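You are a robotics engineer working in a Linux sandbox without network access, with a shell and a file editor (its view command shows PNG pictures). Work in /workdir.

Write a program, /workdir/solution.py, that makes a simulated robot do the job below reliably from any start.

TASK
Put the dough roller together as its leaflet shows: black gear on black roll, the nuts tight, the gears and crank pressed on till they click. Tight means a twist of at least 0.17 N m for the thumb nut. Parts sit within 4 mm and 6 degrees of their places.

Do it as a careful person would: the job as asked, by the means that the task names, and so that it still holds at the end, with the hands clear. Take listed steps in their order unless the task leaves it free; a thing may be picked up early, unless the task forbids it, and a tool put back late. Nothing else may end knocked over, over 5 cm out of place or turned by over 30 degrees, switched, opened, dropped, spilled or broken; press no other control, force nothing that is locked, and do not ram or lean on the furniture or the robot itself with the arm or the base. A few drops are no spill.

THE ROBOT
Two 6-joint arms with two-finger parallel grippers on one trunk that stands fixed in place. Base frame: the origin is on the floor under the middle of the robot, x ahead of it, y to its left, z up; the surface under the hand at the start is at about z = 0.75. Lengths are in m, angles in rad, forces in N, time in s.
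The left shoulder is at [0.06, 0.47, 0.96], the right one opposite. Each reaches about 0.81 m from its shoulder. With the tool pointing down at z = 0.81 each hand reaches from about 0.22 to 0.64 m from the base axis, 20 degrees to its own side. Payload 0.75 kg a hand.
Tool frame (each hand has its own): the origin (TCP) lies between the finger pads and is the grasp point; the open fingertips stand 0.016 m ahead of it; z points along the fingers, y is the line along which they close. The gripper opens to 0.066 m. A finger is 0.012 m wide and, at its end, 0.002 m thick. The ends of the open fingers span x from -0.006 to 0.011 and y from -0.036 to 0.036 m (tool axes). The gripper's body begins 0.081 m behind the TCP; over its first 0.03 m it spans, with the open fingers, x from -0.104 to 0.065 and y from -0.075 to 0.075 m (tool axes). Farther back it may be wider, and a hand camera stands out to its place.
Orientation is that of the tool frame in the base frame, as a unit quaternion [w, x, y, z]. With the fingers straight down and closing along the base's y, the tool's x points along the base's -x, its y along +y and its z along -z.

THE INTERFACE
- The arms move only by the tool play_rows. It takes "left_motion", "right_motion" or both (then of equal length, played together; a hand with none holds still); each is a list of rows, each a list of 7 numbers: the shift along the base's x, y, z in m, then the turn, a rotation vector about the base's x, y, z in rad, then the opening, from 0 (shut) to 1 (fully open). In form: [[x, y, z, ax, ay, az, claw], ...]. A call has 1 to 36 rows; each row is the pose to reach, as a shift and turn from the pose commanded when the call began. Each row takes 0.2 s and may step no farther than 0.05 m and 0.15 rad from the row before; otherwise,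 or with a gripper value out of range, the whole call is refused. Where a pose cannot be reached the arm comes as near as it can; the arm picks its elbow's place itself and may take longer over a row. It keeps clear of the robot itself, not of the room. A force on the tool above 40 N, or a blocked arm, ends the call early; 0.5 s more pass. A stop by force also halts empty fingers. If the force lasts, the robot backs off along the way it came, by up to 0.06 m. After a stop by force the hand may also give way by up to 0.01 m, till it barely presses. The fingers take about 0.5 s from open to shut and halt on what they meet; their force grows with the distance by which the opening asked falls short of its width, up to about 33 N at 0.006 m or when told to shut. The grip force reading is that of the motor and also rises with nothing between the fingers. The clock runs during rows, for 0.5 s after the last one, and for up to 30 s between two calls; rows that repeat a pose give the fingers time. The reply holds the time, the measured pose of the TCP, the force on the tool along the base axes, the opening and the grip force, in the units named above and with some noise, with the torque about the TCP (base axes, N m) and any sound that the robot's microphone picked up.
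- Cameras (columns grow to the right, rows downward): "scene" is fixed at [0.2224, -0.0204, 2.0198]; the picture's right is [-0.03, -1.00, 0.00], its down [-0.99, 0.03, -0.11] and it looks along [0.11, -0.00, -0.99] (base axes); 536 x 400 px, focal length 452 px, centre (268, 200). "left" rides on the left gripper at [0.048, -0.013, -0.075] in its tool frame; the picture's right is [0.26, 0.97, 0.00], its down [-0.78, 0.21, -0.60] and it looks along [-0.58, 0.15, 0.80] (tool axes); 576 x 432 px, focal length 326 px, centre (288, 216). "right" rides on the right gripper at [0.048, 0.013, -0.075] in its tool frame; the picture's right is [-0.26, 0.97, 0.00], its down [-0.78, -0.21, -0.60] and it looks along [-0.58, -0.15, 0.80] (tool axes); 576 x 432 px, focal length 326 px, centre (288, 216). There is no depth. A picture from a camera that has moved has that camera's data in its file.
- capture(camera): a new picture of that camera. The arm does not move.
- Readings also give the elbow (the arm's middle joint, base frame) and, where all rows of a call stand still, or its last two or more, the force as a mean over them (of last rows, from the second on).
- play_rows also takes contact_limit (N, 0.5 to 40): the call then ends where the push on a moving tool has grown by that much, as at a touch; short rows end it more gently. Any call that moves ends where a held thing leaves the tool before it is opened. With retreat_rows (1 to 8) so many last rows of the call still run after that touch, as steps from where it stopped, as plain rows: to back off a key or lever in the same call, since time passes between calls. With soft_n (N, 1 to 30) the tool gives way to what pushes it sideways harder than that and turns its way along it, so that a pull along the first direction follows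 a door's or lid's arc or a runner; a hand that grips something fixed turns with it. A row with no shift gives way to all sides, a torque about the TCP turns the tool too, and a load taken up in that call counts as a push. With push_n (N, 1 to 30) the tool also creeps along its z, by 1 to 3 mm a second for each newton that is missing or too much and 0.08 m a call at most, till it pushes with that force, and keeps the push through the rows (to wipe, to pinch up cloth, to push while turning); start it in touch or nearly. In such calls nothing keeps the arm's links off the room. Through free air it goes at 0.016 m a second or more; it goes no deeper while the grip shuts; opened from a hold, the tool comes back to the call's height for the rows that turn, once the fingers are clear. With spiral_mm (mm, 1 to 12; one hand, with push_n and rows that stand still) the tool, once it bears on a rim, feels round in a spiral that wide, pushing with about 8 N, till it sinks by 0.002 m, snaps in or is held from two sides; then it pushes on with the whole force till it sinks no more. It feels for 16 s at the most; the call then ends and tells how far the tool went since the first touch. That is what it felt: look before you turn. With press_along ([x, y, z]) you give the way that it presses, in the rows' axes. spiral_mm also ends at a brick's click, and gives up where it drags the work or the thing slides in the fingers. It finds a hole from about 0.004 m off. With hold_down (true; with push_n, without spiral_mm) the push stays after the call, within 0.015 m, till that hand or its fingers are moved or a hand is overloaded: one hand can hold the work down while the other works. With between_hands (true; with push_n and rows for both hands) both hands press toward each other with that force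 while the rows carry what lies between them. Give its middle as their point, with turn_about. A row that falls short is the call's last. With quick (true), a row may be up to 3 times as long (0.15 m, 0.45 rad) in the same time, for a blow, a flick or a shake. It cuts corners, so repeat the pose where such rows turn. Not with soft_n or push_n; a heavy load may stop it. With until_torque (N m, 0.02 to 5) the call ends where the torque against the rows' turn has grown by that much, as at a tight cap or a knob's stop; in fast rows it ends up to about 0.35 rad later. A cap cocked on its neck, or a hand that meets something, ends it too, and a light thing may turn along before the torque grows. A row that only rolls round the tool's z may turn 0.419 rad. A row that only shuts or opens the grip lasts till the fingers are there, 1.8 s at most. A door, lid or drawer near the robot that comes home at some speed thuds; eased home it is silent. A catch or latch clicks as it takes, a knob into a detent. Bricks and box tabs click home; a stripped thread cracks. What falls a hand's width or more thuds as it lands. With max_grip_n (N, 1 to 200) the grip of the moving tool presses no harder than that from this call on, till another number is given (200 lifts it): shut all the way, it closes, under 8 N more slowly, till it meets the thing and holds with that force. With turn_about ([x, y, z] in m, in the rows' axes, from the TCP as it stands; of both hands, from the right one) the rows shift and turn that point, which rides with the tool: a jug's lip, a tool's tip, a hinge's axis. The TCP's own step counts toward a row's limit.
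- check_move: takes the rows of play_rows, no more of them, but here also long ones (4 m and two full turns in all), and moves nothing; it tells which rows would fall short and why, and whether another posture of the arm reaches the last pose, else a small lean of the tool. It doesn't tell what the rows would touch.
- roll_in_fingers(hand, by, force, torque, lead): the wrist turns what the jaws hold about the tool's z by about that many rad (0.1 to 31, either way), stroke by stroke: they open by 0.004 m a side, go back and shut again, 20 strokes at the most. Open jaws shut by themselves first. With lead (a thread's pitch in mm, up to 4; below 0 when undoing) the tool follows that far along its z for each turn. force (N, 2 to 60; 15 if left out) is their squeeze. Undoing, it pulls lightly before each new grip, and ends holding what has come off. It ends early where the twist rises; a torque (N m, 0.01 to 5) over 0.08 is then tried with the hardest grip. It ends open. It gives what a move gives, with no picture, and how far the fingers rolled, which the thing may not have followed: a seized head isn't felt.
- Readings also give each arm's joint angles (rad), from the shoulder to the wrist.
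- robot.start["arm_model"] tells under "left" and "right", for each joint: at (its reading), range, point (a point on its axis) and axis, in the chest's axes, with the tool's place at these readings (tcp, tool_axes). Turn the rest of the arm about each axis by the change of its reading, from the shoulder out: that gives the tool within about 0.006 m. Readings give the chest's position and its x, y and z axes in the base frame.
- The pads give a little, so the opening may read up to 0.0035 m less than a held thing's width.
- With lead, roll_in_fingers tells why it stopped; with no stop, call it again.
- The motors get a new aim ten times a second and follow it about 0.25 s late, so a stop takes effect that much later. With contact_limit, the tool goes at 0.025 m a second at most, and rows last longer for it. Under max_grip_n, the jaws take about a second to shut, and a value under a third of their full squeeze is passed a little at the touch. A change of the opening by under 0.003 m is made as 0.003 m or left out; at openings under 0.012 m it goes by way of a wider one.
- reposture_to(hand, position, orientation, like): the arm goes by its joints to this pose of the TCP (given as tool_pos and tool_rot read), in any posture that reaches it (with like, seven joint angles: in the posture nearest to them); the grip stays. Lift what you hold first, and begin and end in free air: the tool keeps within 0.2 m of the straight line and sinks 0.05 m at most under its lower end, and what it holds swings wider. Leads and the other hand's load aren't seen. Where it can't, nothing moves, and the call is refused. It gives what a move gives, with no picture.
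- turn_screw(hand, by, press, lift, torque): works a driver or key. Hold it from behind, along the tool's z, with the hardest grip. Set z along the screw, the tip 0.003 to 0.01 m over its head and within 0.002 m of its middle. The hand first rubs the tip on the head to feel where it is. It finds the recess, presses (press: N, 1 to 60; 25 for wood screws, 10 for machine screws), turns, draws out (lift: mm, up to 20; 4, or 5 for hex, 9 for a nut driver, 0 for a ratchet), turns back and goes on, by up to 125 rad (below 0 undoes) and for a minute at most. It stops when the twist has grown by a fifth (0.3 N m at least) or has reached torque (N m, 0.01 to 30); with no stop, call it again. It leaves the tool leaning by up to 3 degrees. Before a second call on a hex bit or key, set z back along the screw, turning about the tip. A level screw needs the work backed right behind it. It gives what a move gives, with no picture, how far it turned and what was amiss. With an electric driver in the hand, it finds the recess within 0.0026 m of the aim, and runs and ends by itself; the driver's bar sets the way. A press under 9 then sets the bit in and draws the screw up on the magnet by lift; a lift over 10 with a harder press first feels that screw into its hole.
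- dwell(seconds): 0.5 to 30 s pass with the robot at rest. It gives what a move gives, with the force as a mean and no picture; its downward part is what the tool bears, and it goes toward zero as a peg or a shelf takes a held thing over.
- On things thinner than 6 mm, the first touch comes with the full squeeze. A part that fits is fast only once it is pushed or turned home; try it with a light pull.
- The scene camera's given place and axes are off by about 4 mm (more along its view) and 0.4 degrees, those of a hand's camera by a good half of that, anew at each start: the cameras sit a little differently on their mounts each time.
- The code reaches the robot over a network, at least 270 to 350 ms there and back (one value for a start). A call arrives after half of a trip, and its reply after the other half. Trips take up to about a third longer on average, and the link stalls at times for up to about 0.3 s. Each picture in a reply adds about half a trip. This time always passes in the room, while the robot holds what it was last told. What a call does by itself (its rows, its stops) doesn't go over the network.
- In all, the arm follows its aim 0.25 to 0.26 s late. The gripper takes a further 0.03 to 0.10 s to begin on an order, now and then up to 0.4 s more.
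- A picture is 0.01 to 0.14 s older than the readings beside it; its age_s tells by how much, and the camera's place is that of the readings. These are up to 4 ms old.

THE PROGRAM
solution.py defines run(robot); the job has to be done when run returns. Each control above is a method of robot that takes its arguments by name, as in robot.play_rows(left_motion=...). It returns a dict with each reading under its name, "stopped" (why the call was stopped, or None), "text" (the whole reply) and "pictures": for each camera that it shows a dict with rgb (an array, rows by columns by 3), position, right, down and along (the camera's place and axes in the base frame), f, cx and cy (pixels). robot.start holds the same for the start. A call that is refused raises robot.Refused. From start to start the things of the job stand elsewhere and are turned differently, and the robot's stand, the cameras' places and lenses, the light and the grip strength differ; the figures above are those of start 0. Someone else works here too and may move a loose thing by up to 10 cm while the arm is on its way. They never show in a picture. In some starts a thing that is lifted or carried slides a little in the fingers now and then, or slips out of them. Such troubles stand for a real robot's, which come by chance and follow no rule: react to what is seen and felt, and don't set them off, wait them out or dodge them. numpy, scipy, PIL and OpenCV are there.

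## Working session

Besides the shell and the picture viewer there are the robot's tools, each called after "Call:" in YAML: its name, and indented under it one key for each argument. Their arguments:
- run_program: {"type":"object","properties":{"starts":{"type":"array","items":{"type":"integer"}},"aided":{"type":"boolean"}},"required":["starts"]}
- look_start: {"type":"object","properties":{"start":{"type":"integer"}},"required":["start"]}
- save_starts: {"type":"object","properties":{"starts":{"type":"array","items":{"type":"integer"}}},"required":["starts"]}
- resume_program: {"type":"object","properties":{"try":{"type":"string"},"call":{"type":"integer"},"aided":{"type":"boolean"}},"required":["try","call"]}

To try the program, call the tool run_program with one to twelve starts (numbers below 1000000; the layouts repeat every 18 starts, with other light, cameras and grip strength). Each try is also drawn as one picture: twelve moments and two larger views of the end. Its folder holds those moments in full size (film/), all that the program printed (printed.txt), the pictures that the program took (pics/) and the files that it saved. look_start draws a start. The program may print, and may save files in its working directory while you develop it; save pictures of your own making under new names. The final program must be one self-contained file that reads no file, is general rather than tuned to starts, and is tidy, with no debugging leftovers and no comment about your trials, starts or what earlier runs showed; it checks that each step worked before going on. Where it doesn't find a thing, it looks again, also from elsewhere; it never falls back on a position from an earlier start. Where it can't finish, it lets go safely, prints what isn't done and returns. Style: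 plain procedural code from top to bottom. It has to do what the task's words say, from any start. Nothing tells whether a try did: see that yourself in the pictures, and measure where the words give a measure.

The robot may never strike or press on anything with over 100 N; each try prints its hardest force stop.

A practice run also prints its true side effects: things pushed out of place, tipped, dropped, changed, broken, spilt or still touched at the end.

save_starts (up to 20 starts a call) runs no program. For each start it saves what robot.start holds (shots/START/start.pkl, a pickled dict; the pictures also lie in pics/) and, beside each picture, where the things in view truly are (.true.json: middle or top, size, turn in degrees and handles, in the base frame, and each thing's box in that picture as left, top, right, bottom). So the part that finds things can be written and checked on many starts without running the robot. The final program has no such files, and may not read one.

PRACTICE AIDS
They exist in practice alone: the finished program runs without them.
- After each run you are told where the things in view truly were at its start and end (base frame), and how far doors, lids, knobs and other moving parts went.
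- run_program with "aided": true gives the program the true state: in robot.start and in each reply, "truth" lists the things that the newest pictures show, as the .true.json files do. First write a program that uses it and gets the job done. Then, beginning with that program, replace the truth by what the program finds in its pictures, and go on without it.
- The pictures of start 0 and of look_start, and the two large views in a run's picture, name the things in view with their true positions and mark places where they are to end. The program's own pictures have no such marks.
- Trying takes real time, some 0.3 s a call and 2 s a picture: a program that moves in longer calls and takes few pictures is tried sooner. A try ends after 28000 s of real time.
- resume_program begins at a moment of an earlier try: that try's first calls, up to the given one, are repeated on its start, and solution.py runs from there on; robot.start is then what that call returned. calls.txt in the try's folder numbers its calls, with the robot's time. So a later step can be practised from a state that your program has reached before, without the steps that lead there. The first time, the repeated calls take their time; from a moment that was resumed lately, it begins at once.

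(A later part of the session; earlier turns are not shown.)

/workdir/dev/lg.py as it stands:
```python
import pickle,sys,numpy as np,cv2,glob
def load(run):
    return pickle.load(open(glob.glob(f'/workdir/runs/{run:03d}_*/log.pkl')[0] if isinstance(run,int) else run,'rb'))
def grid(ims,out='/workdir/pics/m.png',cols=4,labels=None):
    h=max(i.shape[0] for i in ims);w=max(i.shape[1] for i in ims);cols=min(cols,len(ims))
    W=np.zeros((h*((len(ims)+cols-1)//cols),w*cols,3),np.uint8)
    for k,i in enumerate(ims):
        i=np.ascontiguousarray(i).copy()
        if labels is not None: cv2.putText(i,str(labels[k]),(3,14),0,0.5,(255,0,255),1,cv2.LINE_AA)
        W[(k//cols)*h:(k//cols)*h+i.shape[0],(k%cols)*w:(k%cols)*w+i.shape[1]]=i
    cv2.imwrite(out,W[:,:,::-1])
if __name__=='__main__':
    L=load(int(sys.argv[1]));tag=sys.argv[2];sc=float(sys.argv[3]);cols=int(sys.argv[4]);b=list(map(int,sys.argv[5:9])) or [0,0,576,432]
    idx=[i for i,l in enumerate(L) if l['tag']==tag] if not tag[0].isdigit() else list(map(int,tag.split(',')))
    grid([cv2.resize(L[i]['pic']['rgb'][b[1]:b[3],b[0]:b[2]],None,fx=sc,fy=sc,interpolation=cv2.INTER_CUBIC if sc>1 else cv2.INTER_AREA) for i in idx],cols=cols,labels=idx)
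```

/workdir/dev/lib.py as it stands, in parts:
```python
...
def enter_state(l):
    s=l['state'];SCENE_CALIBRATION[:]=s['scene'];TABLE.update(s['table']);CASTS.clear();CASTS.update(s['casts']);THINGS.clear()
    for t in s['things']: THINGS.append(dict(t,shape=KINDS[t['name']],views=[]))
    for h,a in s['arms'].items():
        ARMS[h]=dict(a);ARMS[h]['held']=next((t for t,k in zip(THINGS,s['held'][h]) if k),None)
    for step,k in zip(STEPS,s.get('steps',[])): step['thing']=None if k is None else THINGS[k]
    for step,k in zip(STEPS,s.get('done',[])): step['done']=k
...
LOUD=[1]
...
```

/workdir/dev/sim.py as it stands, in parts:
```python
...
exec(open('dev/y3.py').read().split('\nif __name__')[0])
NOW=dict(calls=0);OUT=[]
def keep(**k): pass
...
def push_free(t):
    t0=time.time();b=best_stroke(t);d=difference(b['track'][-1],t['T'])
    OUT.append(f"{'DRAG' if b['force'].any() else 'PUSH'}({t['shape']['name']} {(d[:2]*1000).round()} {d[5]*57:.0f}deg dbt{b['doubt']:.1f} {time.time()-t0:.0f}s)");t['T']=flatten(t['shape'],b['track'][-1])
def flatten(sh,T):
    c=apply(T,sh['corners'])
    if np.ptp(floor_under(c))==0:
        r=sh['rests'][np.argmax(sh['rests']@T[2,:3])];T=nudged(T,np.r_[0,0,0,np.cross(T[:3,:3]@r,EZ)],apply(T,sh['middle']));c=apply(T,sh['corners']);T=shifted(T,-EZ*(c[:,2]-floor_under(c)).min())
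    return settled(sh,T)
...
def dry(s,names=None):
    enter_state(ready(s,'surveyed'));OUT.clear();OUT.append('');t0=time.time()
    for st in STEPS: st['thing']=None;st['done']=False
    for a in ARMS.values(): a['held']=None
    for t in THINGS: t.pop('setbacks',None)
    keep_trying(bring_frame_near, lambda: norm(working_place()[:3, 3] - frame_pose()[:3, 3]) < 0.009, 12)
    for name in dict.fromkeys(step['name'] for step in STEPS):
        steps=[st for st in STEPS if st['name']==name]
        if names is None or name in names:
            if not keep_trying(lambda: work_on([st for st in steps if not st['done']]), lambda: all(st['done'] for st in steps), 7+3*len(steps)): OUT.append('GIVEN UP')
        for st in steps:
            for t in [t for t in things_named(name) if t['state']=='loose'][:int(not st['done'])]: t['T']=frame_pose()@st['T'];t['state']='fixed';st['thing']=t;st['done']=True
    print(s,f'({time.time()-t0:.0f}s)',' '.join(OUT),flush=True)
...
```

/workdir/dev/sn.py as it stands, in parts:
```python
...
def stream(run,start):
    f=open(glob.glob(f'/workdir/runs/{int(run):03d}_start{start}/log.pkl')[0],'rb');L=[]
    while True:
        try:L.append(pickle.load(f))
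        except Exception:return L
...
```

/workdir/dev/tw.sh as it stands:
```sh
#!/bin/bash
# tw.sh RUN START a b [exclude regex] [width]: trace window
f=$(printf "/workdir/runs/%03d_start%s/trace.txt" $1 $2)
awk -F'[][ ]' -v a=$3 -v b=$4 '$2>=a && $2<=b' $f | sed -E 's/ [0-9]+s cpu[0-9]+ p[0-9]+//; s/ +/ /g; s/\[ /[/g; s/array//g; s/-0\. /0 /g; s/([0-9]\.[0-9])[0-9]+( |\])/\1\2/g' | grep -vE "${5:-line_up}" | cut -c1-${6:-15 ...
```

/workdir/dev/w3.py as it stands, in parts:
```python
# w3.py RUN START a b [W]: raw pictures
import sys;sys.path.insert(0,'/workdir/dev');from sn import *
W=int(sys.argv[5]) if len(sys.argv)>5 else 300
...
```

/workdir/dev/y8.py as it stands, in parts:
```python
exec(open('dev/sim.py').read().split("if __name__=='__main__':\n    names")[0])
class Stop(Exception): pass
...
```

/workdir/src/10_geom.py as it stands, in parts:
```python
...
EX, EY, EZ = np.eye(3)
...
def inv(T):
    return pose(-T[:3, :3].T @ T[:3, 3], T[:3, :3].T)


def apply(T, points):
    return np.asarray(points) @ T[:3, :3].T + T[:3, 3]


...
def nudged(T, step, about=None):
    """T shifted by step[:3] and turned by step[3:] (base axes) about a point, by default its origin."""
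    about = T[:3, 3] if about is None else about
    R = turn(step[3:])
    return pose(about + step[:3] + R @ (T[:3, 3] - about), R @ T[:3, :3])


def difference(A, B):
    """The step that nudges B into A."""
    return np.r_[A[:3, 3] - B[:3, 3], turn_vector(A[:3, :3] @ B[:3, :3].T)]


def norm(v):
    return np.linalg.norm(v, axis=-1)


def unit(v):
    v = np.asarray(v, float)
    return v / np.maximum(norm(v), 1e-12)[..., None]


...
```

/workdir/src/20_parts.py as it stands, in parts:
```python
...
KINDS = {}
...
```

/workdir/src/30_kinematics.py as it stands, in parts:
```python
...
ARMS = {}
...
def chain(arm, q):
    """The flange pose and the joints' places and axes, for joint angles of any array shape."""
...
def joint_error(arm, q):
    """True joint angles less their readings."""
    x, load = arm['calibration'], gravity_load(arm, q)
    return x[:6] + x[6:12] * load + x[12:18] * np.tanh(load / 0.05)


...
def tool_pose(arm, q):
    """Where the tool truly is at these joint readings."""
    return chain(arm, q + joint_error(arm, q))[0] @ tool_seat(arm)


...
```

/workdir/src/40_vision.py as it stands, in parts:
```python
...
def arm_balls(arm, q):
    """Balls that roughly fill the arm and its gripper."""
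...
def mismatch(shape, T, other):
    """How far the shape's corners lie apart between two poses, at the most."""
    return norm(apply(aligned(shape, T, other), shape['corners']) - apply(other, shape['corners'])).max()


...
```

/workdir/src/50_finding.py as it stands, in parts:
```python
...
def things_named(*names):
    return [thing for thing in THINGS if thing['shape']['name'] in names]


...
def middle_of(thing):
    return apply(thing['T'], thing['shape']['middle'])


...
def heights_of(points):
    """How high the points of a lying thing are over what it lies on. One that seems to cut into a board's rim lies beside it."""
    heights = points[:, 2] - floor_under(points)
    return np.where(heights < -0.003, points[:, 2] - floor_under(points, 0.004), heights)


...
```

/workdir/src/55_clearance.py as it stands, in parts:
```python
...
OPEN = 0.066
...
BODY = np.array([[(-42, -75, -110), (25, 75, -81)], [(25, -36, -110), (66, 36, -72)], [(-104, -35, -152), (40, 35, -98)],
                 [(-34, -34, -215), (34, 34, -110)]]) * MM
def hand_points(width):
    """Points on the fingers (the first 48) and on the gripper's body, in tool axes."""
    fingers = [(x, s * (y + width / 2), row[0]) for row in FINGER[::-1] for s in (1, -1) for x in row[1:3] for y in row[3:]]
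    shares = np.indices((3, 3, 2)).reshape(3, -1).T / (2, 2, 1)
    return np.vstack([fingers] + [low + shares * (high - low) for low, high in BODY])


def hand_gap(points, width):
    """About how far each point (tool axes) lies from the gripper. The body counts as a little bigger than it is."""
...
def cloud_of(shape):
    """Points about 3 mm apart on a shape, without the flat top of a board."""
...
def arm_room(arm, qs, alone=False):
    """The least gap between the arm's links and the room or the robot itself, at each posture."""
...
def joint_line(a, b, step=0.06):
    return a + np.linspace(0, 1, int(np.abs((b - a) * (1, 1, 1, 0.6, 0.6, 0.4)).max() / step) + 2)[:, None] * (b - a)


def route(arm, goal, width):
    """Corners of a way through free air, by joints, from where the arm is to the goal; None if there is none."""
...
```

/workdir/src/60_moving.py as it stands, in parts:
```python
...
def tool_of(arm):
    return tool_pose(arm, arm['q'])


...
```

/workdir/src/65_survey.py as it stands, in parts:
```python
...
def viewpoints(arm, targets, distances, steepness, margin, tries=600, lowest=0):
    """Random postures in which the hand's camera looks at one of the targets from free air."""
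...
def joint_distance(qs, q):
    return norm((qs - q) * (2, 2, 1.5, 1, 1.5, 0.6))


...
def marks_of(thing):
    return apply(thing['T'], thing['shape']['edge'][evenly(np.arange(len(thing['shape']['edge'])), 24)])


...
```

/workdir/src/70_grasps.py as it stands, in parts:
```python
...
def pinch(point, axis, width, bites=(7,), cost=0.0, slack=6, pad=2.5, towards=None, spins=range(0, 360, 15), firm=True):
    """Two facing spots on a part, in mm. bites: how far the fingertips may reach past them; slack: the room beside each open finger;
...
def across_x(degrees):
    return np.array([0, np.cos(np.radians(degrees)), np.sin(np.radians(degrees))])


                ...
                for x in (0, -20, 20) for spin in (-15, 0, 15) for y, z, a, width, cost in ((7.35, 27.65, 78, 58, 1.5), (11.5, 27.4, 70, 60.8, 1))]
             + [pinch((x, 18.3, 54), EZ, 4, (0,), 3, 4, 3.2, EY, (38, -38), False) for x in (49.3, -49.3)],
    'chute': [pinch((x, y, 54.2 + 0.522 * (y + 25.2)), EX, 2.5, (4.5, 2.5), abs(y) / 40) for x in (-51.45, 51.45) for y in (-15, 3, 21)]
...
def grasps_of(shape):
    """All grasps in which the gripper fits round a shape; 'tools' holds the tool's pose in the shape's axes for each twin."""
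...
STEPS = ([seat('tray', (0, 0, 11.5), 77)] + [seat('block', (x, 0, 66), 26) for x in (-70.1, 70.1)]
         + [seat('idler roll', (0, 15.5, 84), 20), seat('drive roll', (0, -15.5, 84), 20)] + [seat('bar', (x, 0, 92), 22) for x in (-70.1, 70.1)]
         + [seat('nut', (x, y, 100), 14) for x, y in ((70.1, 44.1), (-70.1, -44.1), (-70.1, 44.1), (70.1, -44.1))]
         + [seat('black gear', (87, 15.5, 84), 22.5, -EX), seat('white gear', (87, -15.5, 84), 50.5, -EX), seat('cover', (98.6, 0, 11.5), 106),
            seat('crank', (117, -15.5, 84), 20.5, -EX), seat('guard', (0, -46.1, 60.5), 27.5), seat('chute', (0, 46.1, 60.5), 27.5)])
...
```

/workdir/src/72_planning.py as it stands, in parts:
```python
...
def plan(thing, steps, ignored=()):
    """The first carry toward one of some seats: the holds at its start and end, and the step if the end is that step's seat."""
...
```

```bash
cd /workdir && cat > /tmp/e8.py <<'EOF'
import sys;sys.path.insert(0,'/workdir/dev');from ed import *
sub('70','''             + [pinch((x, 18.3, 54), EZ, 4, (0,), 3, 4, 3.2, EY, (38, -38), False) for x in (49.3, -49.3)],''',
'''             + [pinch((x, 11.5, 27.4), across_x(70), 60.8, (bite,), 3.5 + abs(x) / 30, 4, 2.5, across_x(-20), (spin, -spin), False)
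                for x in (0, -20, 20, -35, 35) for spin, bite in ((28, -2.5), (39, -3.5), (50, -5))]
             + [pinch((x, 18.3, 54), EZ, 4, (0,), 3, 4, 3.2, EY, (38, -38), False) for x in (49.3, -49.3)],''')
sub('77','< 0.835','< 0.89')
EOF
python3 /tmp/e8.py; cat dev/w1.py; cat dev/y3.py | head -40
```

```text
# w1.py RUN START STEP [CALL]: why is there no plan
exec(open('dev/t9.py').read().split("if __name__=='__main__':\n  n=int")[0])
L=[l for l in stream(sys.argv[1],sys.argv[2]) if 'state' in l and l.get('call',1e9)<=float(sys.argv[4] if len(sys.argv)>4 else 1e9)];enter_state(L[-1]);s=STEPS[int(sys.argv[3])];nm=s['name']
print('frame',frame_pose()[:3,3],frame_pose()[:3,0],TABLE)
for t in things_named(nm):
    if t['state']=='fixed': continue
    t['state']='loose';grasps,cloud=grasps_of(t['shape']),obstacles(t);c=apply(t['T'],t['shape']['corners'])
    print(nm,'at',middle_of(t)*1000,'d',[round(float(norm((middle_of(t)-a['shoulder'])[:2])),3) for a in ARMS.values()],'up',t['T'][2,:3],'x',t['T'][:3,0],'low',round((c[:,2]-floor_under(c)).min()*1000,1));print('  start',*feas(site(t['T'],way_out(t),grasps),grasps,cloud));print('  goal',*feas(seat_site([s],grasps),grasps,cloud))
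if len(sys.argv)>5:
    where=site(t['T'],way_out(t),grasps);n=0
    for k,h,g,tw in sorted(zip(*np.nonzero(np.isfinite(where['costs']))),key=lambda i:where['costs'][i]+grasps[i[2]]['cost'])[:8]:
        tool=where['places'][k]@grasps[g]['tools'][tw];arm=ARMS[HANDS[h]];way=where['way']
        tools = np.array([tool, backed(tool, STAND_OFF / 3), backed(tool, STAND_OFF), shifted(tool, -way / 2), shifted(tool, -way)]);qs=postures(arm,tools)
        print(HANDS[h],tool[:3,2],qs[0,0],arm_room(arm,qs[:,0],True)*1000,hand_room(tools,grasps[g]['opening'],cloud)*1000,[(o['shape']['name'],round(hand_room(tools[:1],grasps[g]['opening'],apply(o['T'],cloud_of(o['shape'])))[0]*1000,1)) for o in all_but(t) if hand_room(tools[:1],grasps[g]['opening'],apply(o['T'],cloud_of(o['shape'])))[0]<0.003])
exec(open('dev/lib.py').read());LOUD[0]=0
def ready(s,tag='ready'):
    for run in (21,20,19) if s<18 else (26,25):
        try: L=[l for l in stream(run,s) if l.get('tag')==tag]
        except IndexError: continue
        if L: return L[0]
if __name__=='__main__':
  ims=[]
  for s in range(18):
    l=ready(s,'surveyed');enter_state(l);out=f'{s:2d}'
    for nm in ('guard','chute'):
        for t in things_named(nm):
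            c=middle_of(t);r=c-ARMS['left']['shoulder'];x=t['T'][:3,0]
            out+=f" | {nm} {(c*1000).round()} d {norm(r[:2]):.2f} up {t['T'][2,:3].round(1)} x-to-radial {np.degrees(np.arccos(abs(unit(r[:2])@unit(x[:2])))):.0f}"
    print(out)
    im=np.full((300,420,3),255,np.uint8);f=lambda p:np.c_[(0.72-p[:,1])*300,(1.02-p[:,0])*330].astype(int)
    for t in THINGS:
        col={'guard':(0,160,255),'chute':(255,0,0),'frame':(120,120,0),'nut':(0,0,0),'block':(0,200,200),'cover':(0,0,255)}.get(t['shape']['name'],(150,150,150))
        P=f(apply(t['T'],t['shape']['corners']));cv2.polylines(im,[cv2.convexHull(P)],True,col,1)
        if 'board' in t['shape']['name']:
            for so in t['shape']['solids'][1:]: cv2.polylines(im,[cv2.convexHull(f(apply(t['T'],so.reshape(-1,3))))],True,col,1)
    for a in ARMS.values():
        for r in (0.555,0.7): cv2.polylines(im,[f(a['shoulder'][:2]+circle(r,sides=90))],True,(200,230,200),1)
    cv2.line(im,*[tuple(int(v) for v in p) for p in f(np.array([[TABLE['near'],TABLE['right']],[TABLE['near'],TABLE['right']+1.2]]))],(0,0,0))
    cv2.putText(im,str(s),(5,20),0,0.6,(0,0,0),2);ims.append(im[20:290])
  cv2.imwrite('pics/m.png',np.vstack([np.hstack((ims+[ims[0]*0]*2)[k:k+4]) for k in range(0,20,4)]))
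```

```bash
cd /workdir && cat dev/lib.py; cat > dev/g1.py <<'EOF'
# g1.py RUN START: plan for the guard at each of its inspected places
exec(open('dev/lib.py').read());LOUD[0]=0
L=[l for l in stream(sys.argv[1],sys.argv[2]) if 'state' in l and l.get('where') and 'inspect' in l['where']]
last=None;print(len(grasps_of(KINDS['guard'])))
for l in L:
    enter_state(l);t=things_named('guard')[0]
    if not STEPS[14]['done'] or STEPS[15]['done']: continue
    if last is not None and mismatch(t['shape'],t['T'],last)<0.002: continue
    last=t['T'];c=middle_of(t);r=c-ARMS['left']['shoulder'];t0=time.time()
    w=plan(t,[STEPS[15]])
    print(l['call'],(c*1000).round(),f"d {norm(r[:2]):.3f} x-to-radial {np.degrees(np.arccos(abs(unit(r[:2])@unit(t['T'][:2,0])))):.0f}",round(float(w['cost']),1),w['cost']<np.inf and (w['start']['grasp']['point']*1000,w['start']['tool'][:3,2],w['start']['q'][2].round(2)),round(time.time()-t0))
EOF
python3 dev/g1.py 33 84
```

```text
import sys,glob,time,pickle; sys.path.insert(0,'/workdir/dev')
for f in sorted(glob.glob('/workdir/src/*.py')): exec(compile(open(f).read(),f,'exec'))
from lg import load,grid
np.set_printoptions(precision=2,suppress=True,linewidth=170)
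def show(view,items,sc=1,size=None,centre=None,others=(),cols=((255,0,255),(0,255,0),(0,200,255))):
    im=np.clip((view['image']/15.)**2-8,0,255);im=(255*(im/255)**0.8).astype(np.uint8)
    im[view['free']==0]=im[view['free']==0]*[1,0.8,0.8]
    if size is None: o=np.zeros(2);size=im.shape[1::-1]
    else:
        if centre is None: centre=project(view,apply(items[0][1],items[0][0]['middle']))[0]
        o=np.array(centre)-np.array(size)/2
    im=cv2.warpAffine(im,np.array([[sc,0,-o[0]*sc],[0,sc,-o[1]*sc]]),(int(size[0]*sc),int(size[1]*sc)),flags=cv2.INTER_CUBIC)
    for it in items:
        sh,T=it[:2];idx=edges_in_view(view,sh,T,[t for t in others if t['T'] is not T])[0]
        if len(idx)==0: continue
        for p in (project(view,apply(T,sh['edge'][idx]))[0]-o)*sc: cv2.circle(im,tuple(int(x) for x in np.round(p*16)),int(8+3*min(sc,2)),cols[it[2] if len(it)>2 else 0],-1,cv2.LINE_AA,4)
    return im
def views11(n):
    L=load(f'/workdir/runs/011_start{n}/log.pkl');CASTS.clear();THINGS.clear();set_up_arms(L[0]['start']);return L
def view_of(l):
    take_readings(l['read']);return make_view(l['cam'],l['pic'])
def calibrated(n):
    L=views11(n);c,s,T=pickle.load(open(f'/workdir/dev/cal{n}.pkl','rb'));SCENE_CALIBRATION[:]=s
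    for h in c: ARMS[h]['calibration'],ARMS[h]['mount']=c[h]
    V=[view_of(l) for l in L[1:]]
    for v,l in zip(V,L[1:]): v['tag']=l['tag'];v['l']=l
    return V,T
def rect(V,T,lo,hi,z,sc=2,step=20):
    # best-view mosaic on plane z of frame T (mm); picture right=+x, up=+y
    a=np.arange(lo[0],hi[0],1/sc);b=np.arange(hi[1],lo[1],-1/sc)
    P=apply(T,np.insert(np.stack(np.meshgrid(a,b),-1),2,z,axis=2)*MM);best=np.zeros(P.shape[:2]);out=np.zeros(P.shape,np.uint8)
    for v in V:
        uv,d=project(v,P);r=v['T'][:3,3]-P;w=in_sight(v,P)*v['f']/norm(r)*unit(r)[...,2]**4
        im=pixels(v['image'],uv);out[w>best]=im[w>best];best=np.maximum(best,w)
    out=(255*(np.clip((out/15.)**2-8,0,255)/255)**0.8).astype(np.uint8)
    for x in np.arange(np.ceil(lo[0]/step)*step,hi[0],step):
        for y in np.arange(np.ceil(lo[1]/step)*step,hi[1],step): cv2.circle(out,(int((x-lo[0])*sc),int((hi[1]-y)*sc)),1,(255,0,255),-1)
        if x%(2*step)==0: cv2.putText(out,f'{x:.0f}',(int((x-lo[0])*sc)-10,out.shape[0]-3),0,0.35,(0,0,255),1,cv2.LINE_AA)
    for y in np.arange(np.ceil(lo[1]/step)*step,hi[1],step):
        if y%(2*step)==0: cv2.putText(out,f'{y:.0f}',(1,int((hi[1]-y)*sc)+4),0,0.35,(0,0,255),1,cv2.LINE_AA)
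    return out
def flat(x,y,yaw=-90,z=0.75): return pose((x,y,z),turn(EZ*np.radians(yaw)))
from sn import stream
def enter_state(l):
    s=l['state'];SCENE_CALIBRATION[:]=s['scene'];TABLE.update(s['table']);CASTS.clear();CASTS.update(s['casts']);THINGS.clear()
    for t in s['things']: THINGS.append(dict(t,shape=KINDS[t['name']],views=[]))
    for h,a in s['arms'].items():
        ARMS[h]=dict(a);ARMS[h]['held']=next((t for t,k in zip(THINGS,s['held'][h]) if k),None)
    for step,k in zip(STEPS,s.get('steps',[])): step['thing']=None if k is None else THINGS[k]
    for step,k in zip(STEPS,s.get('done',[])): step['done']=k
def view_at(l):
    enter_state(l);return make_view(l['cam'],dict(l['pic'],rgb=cv2.imdecode(l['pic']['rgb'],1)))
def note(*a): print(*a) if LOUD[0] else None
LOUD=[1]
def snap(*a): pass
def truth_error(*a): return ''
422
1224 [729. 305. 753.] d 0.689 x-to-radial 78 inf False 0
1240 [731. 400. 753.] d 0.674 x-to-radial 86 inf False 0
1253 [725. 305. 753.] d 0.685 x-to-radial 78 inf False 0
1266 [744. 300. 753.] d 0.705 x-to-radial 60 inf False 0
1278 [745. 286. 753.] d 0.709 x-to-radial 57 inf False 0
1293 [749. 301. 753.] d 0.709 x-to-radial 79 inf False 0
1306 [733. 333. 753.] d 0.686 x-to-radial 72 inf False 0
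1321 [753. 293. 753.] d 0.715 x-to-radial 70 inf False 0
1333 [749. 279. 753.] d 0.715 x-to-radial 57 inf False 0
1345 [740. 335. 753.] d 0.693 x-to-radial 68 inf False 0
1358 [758. 306. 753.] d 0.717 x-to-radial 70 inf False 0
1371 [745. 276. 753.] d 0.712 x-to-radial 40 inf False 0
1384 [761. 320. 753.] d 0.717 x-to-radial 63 inf False 0
1396 [751. 296. 753.] d 0.713 x-to-radial 40 inf False 0
1409 [759. 333. 753.] d 0.712 x-to-radial 40 inf False 0
1422 [754. 312. 753.] d 0.712 x-to-radial 20 41.8 (array([20. , 11.5, 27.4]), array([ 0.49, -0.4 , -0.77]), np.float64(0.86)) 2
1434 [766. 359. 753.] d 0.715 x-to-radial 23 43.8 (array([20. , 11.5, 27.4]), array([ 0.5 , -0.39, -0.77]), np.float64(0.75)) 2
1447 [770. 385. 753.] d 0.715 x-to-radial 36 45.1 (array([35. , 11.5, 27.4]), array([ 0.52, -0.56, -0.64]), np.float64(0.81)) 1
1459 [774. 370. 753.] d 0.721 x-to-radial 18 33.6 (array([49.3, 18.3, 54. ]), array([ 0.41, -0.56, -0.72]), np.float64(0.89)) 1
1470 [753. 360. 753.] d 0.701 x-to-radial 2 42.8 (array([35. , 11.5, 27.4]), array([ 0.45, -0.16, -0.88]), np.float64(0.91)) 2
```

```bash
cd /workdir && python3 - <<'EOF'
s=open('dev/y3.py').read()
s=s.replace("(21,20,19) if s<18 else (26,25)","(21,20,19) if s<18 else (26,25,32,33,34,35)")
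s=s.replace("except IndexError: continue","except (IndexError,FileNotFoundError): continue")
open('dev/y3.py','w').write(s)
s=open('dev/sim.py').read()
s=s.replace("t['T']=flatten(t['shape'],b['track'][-1])","""T=b['track'][-1]
    if not b['force'].any(): T=nudged(T,np.r_[NZ.normal(0,0.005,2),0,0,0,d[5]*NZ.uniform(-0.3,0.3)],apply(T,t['shape']['middle']))
    P=apply(T,cloud_of(t['shape']))
    t['T']=flatten(t['shape'],T if heights_of(P).min()>-0.003 else b['track'][-1])""").replace("NOW=dict(calls=0);","NZ=np.random.default_rng();NOW=dict(calls=0);").replace("7+3*len(steps)","18+3*len(steps)")
open('dev/sim.py','w').write(s)
EOF
(timeout 570 python3 dev/sim.py 84 66 48 guard > /tmp/a.txt 2>&1 &  timeout 570 python3 dev/sim.py 81 45 72 56 61 65 guard > /tmp/b.txt 2>&1; wait); cat /tmp/a.txt /tmp/b.txt
```

```text
84 (61s)  block.r0:0>0v FRAME $inf [166 cinf g45] PUSH(guard [24. 50.] 4deg dbt-0.7 14s) $inf [127 cinf g32] PUSH(guard [-13.  13.] 11deg dbt-0.5 11s) $inf [257 c6.5 g55] PUSH(guard [13. 50.] 8deg dbt-0.9 14s) $inf [201 c4.2 g61] PUSH(guard [ -7. -21.] 30deg dbt-0.6 12s) $33.6 guard.l41:44>44v $19.7 guard.l22:13>13v guard.l23:5>70
66 (91s)  block.r0:0>0v FRAME $inf [153 cinf g26] PUSH(guard [19. -1.] 15deg dbt-0.3 14s) $inf [92 cinf g-3] PUSH(guard [ -0. -13.] 12deg dbt0.4 13s) $inf [62 c8.4 g-45] PUSH(guard [15.  9.] -28deg dbt1.8 11s) $inf [87 cinf g22] PUSH(guard [-10.   0.] 12deg dbt-0.3 11s) $inf [124 cinf g2] PUSH(guard [12. 12.] -24deg dbt0.5 12s) $inf [87 c5.6 g51] PUSH(guard [ 3. 25.] -29deg dbt-0.5 11s) $inf [80 c4.2 g87] DRAG(guard [-8. 87.] 0deg dbt-1.5 11s) $12.1 guard.l35:28>28v guard.l11:5>70
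48 (52s)  block.r0:0>0v FRAME $inf [169 cinf g20] PUSH(guard [ 9. -6.] 11deg dbt-0.2 13s) $inf [121 cinf g29] PUSH(guard [16. 16.] 16deg dbt-0.3 12s) $inf [66 c6.3 g-22] PUSH(guard [ 8. 17.] -13deg dbt0.9 10s) $inf [89 c6.5 g33] PUSH(guard [-23. -24.] 28deg dbt-0.1 9s) $22.3 guard.l39:39>39v $11.4 guard.l13:16>16v guard.l11:5>70
81 (40s)  block.r0:0>0v FRAME $inf [95 c3.4 g54] PUSH(guard [-65.  23.] -31deg dbt-0.5 10s) $inf [462 c5.2 g85] PUSH(guard [44.  7.] -29deg dbt1.4 23s) $16.5 guard.l30:39>39v guard.l17:5>70
45 (36s)  block.r0:0>0v FRAME $inf [114 c3.8 g85] PUSH(guard [-46.  28.] -35deg dbt-1.3 11s) $inf [302 c3.8 g17] PUSH(guard [-30.  23.] -15deg dbt-0.0 19s) $13.9 guard.l26:28>28v guard.l17:5>70
72 (6s)  block.l0:0>0v nut.r0:0>0v tray.r5:14>16v FRAME $12.4 guard.l38:28>28v guard.l11:5>70
56 (9s)  block.r0:0>0v nut.r0:0>0v FRAME $inf chute.l1:15>46v $14.7 guard.l8:20>20v guard.l11:5>70
61 (19s)  FRAME $inf [500 c2.1 g52] PUSH(guard [-39.   5.] 35deg dbt-0.5 16s) guard.l17:5>70
65 (4s)  block.l0:0>0v block.r0:0>0v FRAME $11.1 guard.l30:39>39v guard.l11:5>70
```

```bash
cd /workdir && grep -n -i "force\b\|blocked" runs/033_start{72,55,57}/trace.txt | cut -c1-260; dev/tw.sh 33 55 425 475 'line_up|held' 200; dev/tw.sh 33 57 385 420 'line_up|held' 200
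```

```text
runs/033_start72/trace.txt:484:[1031 2166s cpu110 p209] reposture_to stopped (left hand): the force on the tool passed its limit at 40 N (the readings are from after the stop) (hand on the robot's body); the commanded pose is now the measured one stopped (left
runs/033_start55/trace.txt:200:[454 1267s cpu184 p126] play_rows stopped in row 5 (right hand): the arm was blocked; the commanded pose is now the measured one stopped in row 5 (right hand): the arm was blocked; the commanded pose is now the measured one
runs/033_start55/trace.txt:201:[454 1267s cpu184 p126] SETBACK stopped: stopped in row 5 (right hand): the arm was blocked; the commanded pose is now the measured one
runs/033_start57/trace.txt:141:[403 1037s cpu124 p104] play_rows stopped in row 6 (right hand): the arm was blocked; the commanded pose is now the measured one stopped in row 6 (right hand): the arm was blocked; the commanded pose is now the measured one
runs/033_start57/trace.txt:142:[403 1037s cpu124 p104] SETBACK stopped: stopped in row 6 (right hand): the arm was blocked; the commanded pose is now the measured one
[427] at grasp [0.1 0.0 -0.1] 
[428] grip 4.9 of 4.5
[435] down 0.0 [0.8 1.2 4.8]
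[442] inspect block 0.7 at [771. -462. 759.] up [0. 0. 1.] err [4. 4. -4.] tilt 0
[442] PLAN block 6.7 right [0. 22. 9.] [0.5 -0.4 -0.7] [0. 0.7 -0.7] None
[444] sight 0.6 418 [0.5 0.2 -2.6]
[446] sight 0.6 391 [-0.0 0.5 -3.0]
[450] at grasp [2.0 1.0 0.9] low
[451] grip 22.8 of 23.0
[454] play_rows stopped in row 5 (right hand): the arm was blocked; the commanded pose is now the measured one stopped in row 5 (right hand): the arm was blocked; the commanded pose is now the measure
[454] SETBACK stopped: stopped in row 5 (right hand): the arm was blocked; the commanded pose is now the measured one
[459] down 0.0 [0.4 0.9 2.4]
[466] inspect block 0.6 at [533. -52. 784.] up [0 1. -0.] err [-1. 2. -1.] tilt 90
[466] PLAN block 0.6 right [0. 0. 18.] [0. 0.7 -0.7 ] [0.7 0.0 -0.7] [-70.1 0. ]
[468] sight 0.7 380 [-1.5 -0.3 -1.1]
[470] sight 0.8 422 [-1.4 0.1 -0.5]
[385] inspect block 0.7 at [715. -353. 767.] up [0.0 0.1 0.9] err [3. 0 -0.] tilt 7
[385] PLAN block 4.9 right [0. 0. 18.] [0.3 0.1 -0.9] [0.2 -0.4 -0.8] None
[387] sight 0.7 432 [0.5 0.4 -1.7]
[389] sight 0.7 419 [-0.5 -0.2 -1.0]
[399] at grasp [0.3 0.2 -2.3] 
[400] grip 22.7 of 23.0
[403] play_rows stopped in row 6 (right hand): the arm was blocked; the commanded pose is now the measured one stopped in row 6 (right hand): the arm was blocked; the commanded pose is now the measure
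[403] SETBACK stopped: stopped in row 6 (right hand): the arm was blocked; the commanded pose is now the measured one
[408] down 0.0 [1.3 -0.0 3.2 ]
[415] inspect block 0.6 at [507. -539. 762.] up [0.0 0. 1. ] err [3. -1. -1.] tilt 0
[415] PLAN block 0.7 right [0. 0. 18.] [0.3 -0.6 -0.7] [0.7 -0.0 -0.7] [-70.1 0. ]
[417] sight 0.6 424 [0.7 -0.2 -0.4]
[419] sight 0.5 426 [-0.6 -0.0 -0.8]
```

```bash
cd /workdir && sed -n 474,492p runs/033_start72/trace.txt | cut -c1-420; grep -h "robot's body" runs/0*/trace.txt | cut -c1-200; grep -l "robot's body" runs/0*/trace.txt; awk 'NR>=1026 && NR<=1040' runs/033_start72/calls.txt | cut -c1-330
```

```text
[1013 2128s cpu109 p205]   sight 0.56 191 [-0.7   1.18 -2.5 ]
[1015 2131s cpu109 p206]   sight 0.61 199 [ 0.06  1.89 -2.29]
[1018 2136s cpu109 p206]   line_up 3 0.82
[1019 2139s cpu109 p206]   at grasp [ 0.63  0.91 -0.16] 
[1020 2140s cpu109 p206]   grip 18.8 of 20.7
[1022 2143s cpu109 p207]   held 0.3 0.66 [127] 11 [-0.6  -0.25  0.21  0.01 -0.04  0.02] [-4.52 -0.42  0.12  0.07 -0.45  0.27] 18.8
[1022 2143s cpu109 p207]   SLID 4.1
[1024 2148s cpu109 p208]   held 0.54 0.54 [135] 11 [ 0.01 -0.01 -0.08  0.01 -0.06  0.05] [-0.02 -0.19 -0.05  0.12 -0.15  0.48] 18.8
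[1024 2148s cpu110 p208]   frame 0.54 0.52 [213] [-0.51  2.06  1.35  0.41 -0.07  0.1 ]
[1030 2164s cpu110 p209] play_rows None left hand out of reach, approached as far as the arm can: row 1 (row 1: the arm would meet the robot's body; short by 0.003 m and 0.0 rad)
[1031 2166s cpu110 p209] reposture_to stopped (left hand): the force on the tool passed its limit at 40 N (the readings are from after the stop) (hand on the robot's body); the commanded pose is now the measured one stopped (left hand): the force on the tool passed its limit at 40 N (the readings are from after the stop) (hand on the robot's body); the commanded pose is now the measured one
[1034 2174s cpu111 p210]   held 0.52 0.52 [135] 11 [ 0.01 -0.03 -0.1   0.02 -0.07  0.06] [ 0.01 -0.27  0.    0.17  0.06  0.67] 18.8
[1034 2174s cpu111 p210]   frame 0.72 0.45 [239] [ 0.44  0.07 -0.13  0.1  -0.01 -0.03]
[1034 2174s cpu111 p210]   frame 0.58 0.52 [188] [-0.67  3.39  1.54  0.35 -0.01  0.24]
[1034 2174s cpu111 p210]   second look 0.65 0.65 [95] [0.68] [ 1.99  0.9  -2.66 -0.   -0.6  -0.2 ] [ 3.4   1.24 -4.79 -0.   -0.97 -0.22] at [ 419. -163.  832.] up [ 0.01 -0.01 -1.  ]
[1035 2174s cpu111 p211]   held 0.51 0.53 [135] 11 [-0.01 -0.04 -0.07  0.02 -0.1   0.07] [-0.03 -0.28 -0.04  0.17 -0.14  0.66] 18.8
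[1035 2174s cpu111 p211]   frame 0.6 0.53 [182] [-0.68  3.67  1.3   0.28  0.01  0.25]
[1037 2179s cpu111 p211]   line_up 1 0.71
[1038 2179s cpu112 p212]   held 0.62 0.63 [135] 1 [ 0.02 -0.03 -0.09  0.02 -0.07  0.06] [-0.01 -0.19 -0.11  0.12 -0.23  0.48] 18.8
[21 62s cpu4 p7] play_rows None right hand out of reach, approached as far as the arm can: row 14 (row 14: the arm would meet the robot's body; short by 0.036 m and 0.07 rad)
[215 572s cpu45 p57] play_rows None left hand out of reach, approached as far as the arm can: row 2 (row 2: the arm would meet the robot's body; short by 0.0 m and 0.0 rad) | the left tool went since 
[216 572s cpu45 p58] TRIAL guard m 0 depth 38.5 t 24 slid [ 0.5  0.3 -0.7  2.  -3.3 -0.4] (-1.9 0.8 z3.0 y-0.2) (8.9 -7.4 z-38.4 y-3.5) F [-0.2, 1.8, 2.0] T [0.05, 0.07, -0.08] w 0.0567 g 26.4 left ha
[259 644s cpu43 p65] play_rows None left hand out of reach, approached as far as the arm can: row 2 (row 2: the arm would meet the robot's body; short by 0.0 m and 0.0 rad) | the left tool went since 
[260 644s cpu43 p66] TRIAL guard m 0 depth 21.4 t 14 slid [ 0.   0.  -0.   0.3  4.8  1.1] (1.3 -1.4 z3.5 y0.2) (-5.0 -3.4 z-21.5 y0.7) F [-1.9, 7.7, 2.3] T [-0.05, 0.03, -0.06] w 0.0559 g 30.4 left ha
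[191 480s cpu35 p48] play_rows None right hand out of reach, approached as far as the arm can: row 9 (row 9: the arm would meet the robot's body; short by 0.009 m and 0.052 rad)
[2573 6410s cpu507 p606] play_rows None left hand out of reach, approached as far as the arm can: row 3 (row 3: the arm would meet the robot's body; short by 0.004 m and 0.017 rad)
[1052 2150s cpu109 p200] play_rows None right hand out of reach, approached as far as the arm can: row 14 (row 14: the arm would meet the robot's body; short by 0.012 m and 0.035 rad)
[1838 4041s cpu242 p353] play_rows None left hand out of reach, approached as far as the arm can: row 2 (row 2: the arm would meet the robot's body; short by 0.004 m and 0.0 rad)
[1841 4048s cpu242 p353] play_rows None left hand out of reach, approached as far as the arm can: row 3 (row 3: the arm would meet the robot's body; short by 0.004 m and 0.0 rad)
[1030 2164s cpu110 p209] play_rows None left hand out of reach, approached as far as the arm can: row 1 (row 1: the arm would meet the robot's body; short by 0.003 m and 0.0 rad)
[1031 2166s cpu110 p209] reposture_to stopped (left hand): the force on the tool passed its limit at 40 N (the readings are from after the stop) (hand on the robot's body); the commanded pose is now t
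runs/014_start7/trace.txt
runs/020_start23/trace.txt
runs/020_start5/trace.txt
runs/021_start10/trace.txt
runs/021_start9/trace.txt
runs/025_start32/trace.txt
runs/026_start36/trace.txt
runs/033_start72/trace.txt
1026 2155.4 s play_rows
1027 2155.8 s capture
1028 2160.2 s play_rows
1029 2162.5 s reposture_to
1030 2163.6 s play_rows
1031 2165.5 s reposture_to
1032 2166.9 s reposture_to
1033 2173.8 s play_rows
1034 2174.1 s capture
1035 2175.3 s capture
1036 2177.6 s play_rows
1037 2179.2 s play_rows
1038 2179.5 s capture
1039 2182.5 s play_rows
1040 2184.1 s play_rows
```

```bash
cd /workdir && cat src/30_kinematics.py
```

```text
# ---------------------------------------------------------------- the arms' geometry

LOW = np.array([-3.054, -1.815, 0.196, -3.054, -1.832, -3.054])
HIGH = np.array([3.054, 1.2217, 3.106, 3.054, 2.199, 3.054])
LINKS = np.array([[0, 0, 0], [0.0595, 0, 0.3], [0, 0, 0.2], [0, 0, 0.1], [0, 0, 0.1048], [0, 0, 0.095]])
# Spread of what is calibrated: joint offsets, bending under load, play in the gears, and the tool's seat.
CALIBRATION_SPREAD = np.r_[[0.03] * 6, 0.003, 0.003, 0.005, 0.02, 0.02, 0.02, [0.005] * 6, [0.0007] * 3, [0.004] * 3]
ARMS = {}


def turns(axis, angles):
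    """Turns about one of the coordinate axes, for an array of angles."""
    R = np.zeros(np.shape(angles) + (3, 3))
    i, j = (axis + 1) % 3, (axis + 2) % 3
    R[..., axis, axis] = 1
    R[..., i, i] = R[..., j, j] = np.cos(angles)
    R[..., j, i] = np.sin(angles)
    R[..., i, j] = -R[..., j, i]
    return R


def poses(p, R):
    T = np.zeros(np.broadcast_shapes(np.shape(p)[:-1], np.shape(R)[:-2]) + (4, 4))
    T[..., :3, :3], T[..., :3, 3], T[..., 3, 3] = R, p, 1
    return T


def chain(arm, q):
    """The flange pose and the joints' places and axes, for joint angles of any array shape."""
    p, R, places, axes = np.zeros(q.shape[:-1] + (3,)) + arm['shoulder'], np.eye(3), [], []
    for j, axis in enumerate((2, 1, 1, 2, 1, 2)):
        sign = arm['side'] if axis == 2 else 1
        R = R @ turns(axis, sign * q[..., j])
        places.append(p)
        axes.append(sign * R[..., axis])
        p = p + R @ LINKS[j]
    return poses(p, R), np.stack(places, -2), np.stack(axes, -2)


def gravity_load(arm, q):
    """The torque that the arm's weight puts on each joint."""
    T, P, A = chain(arm, q)
    masses = ((0.8, 0.35 * P[..., 1, :] + 0.65 * P[..., 2, :]), (0.3, P[..., 2:4, :].mean(-2)), (0.4, P[..., 3:5, :].mean(-2)),
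              (0.1, P[..., 4:6, :].mean(-2)), (0.6, T[..., :3, :] @ (-0.01, 0, -0.11, 1)))
    load = np.zeros(q.shape)
    for last, (mass, centre) in enumerate(masses, 1):
        load += (np.arange(6) <= last) * np.sum(A * np.cross(centre[..., None, :] - P, -9.81 * mass * EZ), -1)
    return load


def joint_error(arm, q):
    """True joint angles less their readings."""
    x, load = arm['calibration'], gravity_load(arm, q)
    return x[:6] + x[6:12] * load + x[12:18] * np.tanh(load / 0.05)


def tool_seat(arm):
    return pose(arm['calibration'][18:21], turn(arm['calibration'][21:]))


def tool_pose(arm, q):
    """Where the tool truly is at these joint readings."""
    return chain(arm, q + joint_error(arm, q))[0] @ tool_seat(arm)


def postures(arm, tools):
    """Joint readings for tool poses, with the wrist bent either way: (n, 2, 6); NaN where out of reach."""
    T = np.reshape(tools, (-1, 4, 4)) @ inv(tool_seat(arm))
    wrist = T[:, :3, 3] - 0.1998 * T[:, :3, 2] - arm['shoulder']
    upper, fore, kink = np.hypot(0.0595, 0.3), 0.3, np.arctan2(0.0595, 0.3)
    cosine = (norm(wrist) ** 2 - upper ** 2 - fore ** 2) / (2 * upper * fore)
    bend = np.arccos(np.clip(cosine, -1, 1))
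    yaw = np.arctan2(wrist[:, 1], wrist[:, 0])
    lift = np.arctan2(norm(wrist[:, :2]), wrist[:, 2]) - np.arctan2(fore * np.sin(bend), upper + fore * np.cos(bend)) - kink
    M = np.swapaxes(turns(2, yaw) @ turns(1, lift + bend + kink), 1, 2) @ T[:, :3, :3]
    s = arm['side']
    q = np.stack([np.c_[s * yaw, lift, bend + kink, s * np.arctan2(k * M[:, 1, 2], k * M[:, 0, 2]),
                        k * np.arccos(np.clip(M[:, 2, 2], -1, 1)), s * np.arctan2(k * M[:, 2, 1], -k * M[:, 2, 0])] for k in (1, -1)], 1)
    q = q - joint_error(arm, q - joint_error(arm, q))
    q[(cosine > 0.995)[:, None] | np.any((q < LOW + 0.05) | (q > HIGH - (0.05, 0.012, 0.05, 0.05, 0.05, 0.05)), -1)] = np.nan
    return q


def jacobian(arm, q, point):
    """How a point that rides on the tool shifts and turns with each joint."""
    _, P, A = chain(arm, q)
    return np.c_[np.cross(A, point - P), A].T


def joints_at(arm, q, flange):
    """Joint readings, which come rounded, sharpened by the reading of the flange's pose."""
    T, spreads = chain(arm, q)[0], np.repeat([8e-5, 1e-3], 3)
    J = jacobian(arm, q, T[:3, 3]) / spreads[:, None]
    return q + np.linalg.solve(J.T @ J + np.eye(6) / 5e-4 ** 2, J.T @ (difference(flange, T) / spreads))


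def camera_as_given(picture):
    u, _, v = np.linalg.svd(np.array([picture['right'], picture['down'], picture['along']]).T)
    return pose(picture['position'], u @ v)


def take_readings(reply):
    for hand, arm in ARMS.items():
        w, x, y, z = reply[hand + '_tool_rot']
        flange = pose(reply[hand + '_tool_pos'], Rotation.from_quat([x, y, z, w]).as_matrix())
        q = np.delete(reply[hand + '_joint angles'], 2)
        arm.update(q=joints_at(arm, q, flange), width=reply[hand + '_gripper_width'])


def set_up_arms(start):
    for hand, s in (('left', -1), ('right', 1)):
        u, _, v = np.linalg.svd([[-0.2565 * s, -0.7754, -0.577], [0.9665, -0.2055 * s, -0.1533 * s], [0, -0.597, 0.8022]])
        ARMS[hand] = dict(hand=hand, side=s, shoulder=np.array([0.06, -0.47 * s, 0.96]), calibration=np.zeros(24),
                          mount=pose((0.0476, 0.0128 * s, -0.0745), u @ v), held=None, aim=None, claw=1.0, trim=np.zeros((2, 6)))
    take_readings(start)
```

```bash
cd /workdir && ls runs/033_start72 runs/033_start72/film | head -40; cat > /tmp/q.py <<'EOF'
exec(open('dev/lib.py').read());LOUD[0]=0
for l in stream(33,72):
    if 'state' in l and 1024<=l.get('call',0)<=1036 and 'read' in l:
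        r=l['read'];print(l['call'],l['cam'],l['where'],{k:r[k] for k in r if k.startswith('left_') and ('pos' in k or 'joint' in k or 'rot' in k)})
EOF
python3 /tmp/q.py; grep -n "def arm_balls" -A22 src/30_kinematics.py src/40_vision.py src/45_calibration.py | cut -c1-220
```

```text
runs/033_start72:
calls.txt
film
film.png
log.pkl
pics
printed.txt
solution.py
trace.txt

runs/033_start72/film:
00_0s.png
01_66s.png
02_159s.png
03_289s.png
04_450s.png
05_855s.png
06_1056s.png
07_1444s.png
08_1775s.png
09_2184s.png
10_2978s.png
11_3204s.png
1024 right ['work_on', 'mount', 'come_before', 'hover', 'seat_seen', 'look'] {'left_tool_pos': [0.2484, 0.4406, 1.0991], 'left_tool_rot': [0.015, -0.025, 1.0, 0.007], 'left_joint angles': [0.176, -0.564, 0.0, 1.957, -0.021, 1.723, 0.223]}
1027 left ['come_before', 'hover', 'second_look', 'close_views', 'visit', 'look'] {'left_tool_pos': [0.398, -0.0549, 0.9445], 'left_tool_rot': [-0.236, -0.514, 0.704, -0.429], 'left_joint angles': [0.845, 0.553, 0.0, 1.487, 1.281, 0.527, 1.124]}
1034 right ['work_on', 'mount', 'come_before', 'hover', 'second_look', 'look'] {'left_tool_pos': [0.2494, 0.44, 1.0993], 'left_tool_rot': [0.017, -0.023, 1.0, 0.007], 'left_joint angles': [0.176, -0.562, 0.0, 1.955, -0.019, 1.719, 0.218]}
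1035 right ['work_on', 'mount', 'come_before', 'hover', 'seat_seen', 'look'] {'left_tool_pos': [0.2494, 0.44, 1.0993], 'left_tool_rot': [0.017, -0.023, 1.0, 0.007], 'left_joint angles': [0.176, -0.562, 0.0, 1.955, -0.019, 1.719, 0.218]}
src/40_vision.py:87:def arm_balls(arm, q):
src/40_vision.py-88-    """Balls that roughly fill the arm and its gripper."""
src/40_vision.py-89-    T, P, _ = chain(arm, q)
src/40_vision.py-90-    shares = np.linspace(0, 1, 7)[:, None]
src/40_vision.py-91-    links = [P[..., None, a, :] * (1 - shares) + P[..., None, b, :] * shares for a, b in ((1, 2), (2, 4))]
src/40_vision.py-92-    hand = np.array([(0, 0, -0.15, 1), (0, 0.045, -0.09, 1), (0, -0.045, -0.09, 1), (0.04, 0, -0.09, 1), (-0.065, 0, -0.125, 1),
src/40_vision.py-93-                     (0, 0.03, -0.04, 1), (0, -0.03, -0.04, 1), (0, 0, -0.01, 1)])
src/40_vision.py-94-    return np.concatenate(links + [hand @ np.swapaxes(T[..., :3, :], -1, -2)], -2), np.r_[[0.055] * 7, [0.045] * 12, [0.04] * 3]
src/40_vision.py-95-
src/40_vision.py-96-
src/40_vision.py-97-def colour_share(view, samples, colour):
src/40_vision.py-98-    """How far (0 to 1) samples of the picture show this colour."""
src/40_vision.py-99-    def ramp(x, none, full):
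src/40_vision.py-100-        return np.clip((x - none) / (full - none), 0, 1)
src/40_vision.py-101-
src/40_vision.py-102-    def hue_near(middle, width):
src/40_vision.py-103-        return ramp(np.abs((hue - middle + 180) % 360 - 180), 1.4 * width, 0.7 * width)
src/40_vision.py-104-    rgb = np.maximum((samples.astype(np.float32).reshape(-1, 1, 3) / 15) ** 2 - 5, 1) / np.float32(view['level'])
src/40_vision.py-105-    hue, saturation, value = np.moveaxis(cv2.cvtColor(rgb, cv2.COLOR_RGB2HSV).reshape(samples.shape), -1, 0)
src/40_vision.py-106-    if colour == 'teal':
src/40_vision.py-107-        return hue_near(168, 25) * ramp(saturation, 0.1, 0.25)
src/40_vision.py-108-    if colour == 'red':
src/40_vision.py-109-        return hue_near(2, 14) * ramp(saturation, 0.35, 0.5)
```

View /workdir/start0/pics/000_scene.png

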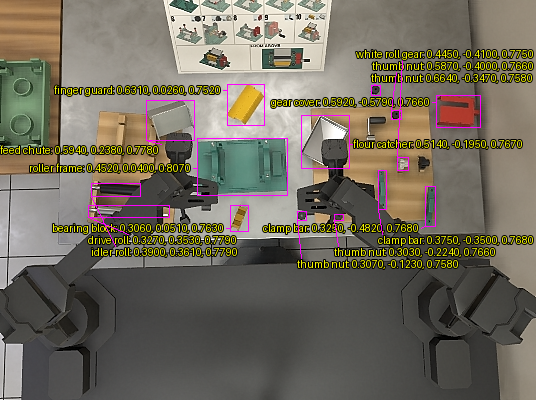

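```bash
cd /workdir && cat > /tmp/q.py <<'EOF'
exec(open('dev/lib.py').read());LOUD[0]=0
for l in stream(33,72):
    if 'state' in l and l.get('call',0)==1027: break
enter_state(l)
A,B=ARMS['left'],ARMS['right'];thing=B['held'];tool=tool_of(B);thing['T']=tool@thing['in hand'];print('right tool',tool[:3,3],tool[:3,2],tool[:3,0],B['q'],chain(B,B['q'])[1])
A['sample view']=None
def dense(width):
    sh=np.indices((7,9,5)).reshape(3,-1).T/(6,8,4)
    return np.vstack([hand_points(width)]+[low+sh*(high-low) for low,high in BODY])
theirs=apply(tool,dense(B['width']));tb,r=arm_balls(B,B['q']+joint_error(B,B['q']))
pts=marks_of(thing);spot=pts.mean(0);radius=norm(pts-spot).max()
qs=np.vstack([viewpoints(A, spot, (0.11 + 0.8 * radius, 0.16 + 1.6 * radius), (32, 82), 0.016, 1600) for _ in range(4)])
def exact(q):
    T=tool_pose(A,q);mine=apply(T,dense(OPEN));mb=arm_balls(A,q+joint_error(A,q))[0]
    return np.array([hand_gap(apply(inv(T),theirs),OPEN).min()+0.003,(norm(mine[:,None]-tb[:14])-r[:14]).min(),(norm(theirs[:,None]-mb[:14])-r[:14]).min(),arm_room(A,q[None])[0]])*1000
E=np.array([exact(q) for q in qs]);print(len(qs));print(E[np.argsort(E[:,:3].min(1))[:12]])
W=[]
for q in qs[np.argsort(joint_distance(qs,A['q']))[:60]]:
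    c=route(A,q,OPEN)
    if c is None: continue
    path=np.vstack([joint_line(a,b,0.04) for a,b in zip([A['q']]+c,c)]);e=np.array([exact(p) for p in path]);W.append(np.r_[e.min(0),np.abs(path[:,4]).min()])
W=np.array(W);print(W[np.argsort(W[:,:3].min(1))[:12]])
print(A['calibration'][:6]*57,B['calibration'][:6]*57, difference(tool_of(A),chain(A,A['q'])[0])*[1000,1000,1000,57,57,57],difference(tool_of(B),chain(B,B['q'])[0])*[1000,1000,1000,57,57,57])
EOF
python3 /tmp/q.py
```

```text
right tool [ 0.42 -0.17  0.84] [ 0.01  0.26 -0.97] [-0.02 -0.97 -0.26] [ 0.59  0.46  1.7   0.32  0.86 -1.1 ] [[ 0.06 -0.47  0.96]
 [ 0.06 -0.47  0.96]
 [ 0.21 -0.37  1.2 ]
 [ 0.35 -0.27  1.09]
 [ 0.42 -0.23  1.04]
 [ 0.42 -0.2   0.94]]
1
[[ 38.8  136.17 151.12  25.25]]
[[ 17.44 119.67 151.12  16.     0.53]]
[-0.63 -0.31  0.49  1.05  2.02 -3.06] [ 1.11 -0.43  0.17 -2.08 -0.7  -0.82] [-0.77  2.3   5.31 -0.7  -1.18 -2.29] [-3.62  1.19 -0.85 -1.25 -1.76  2.81]
```

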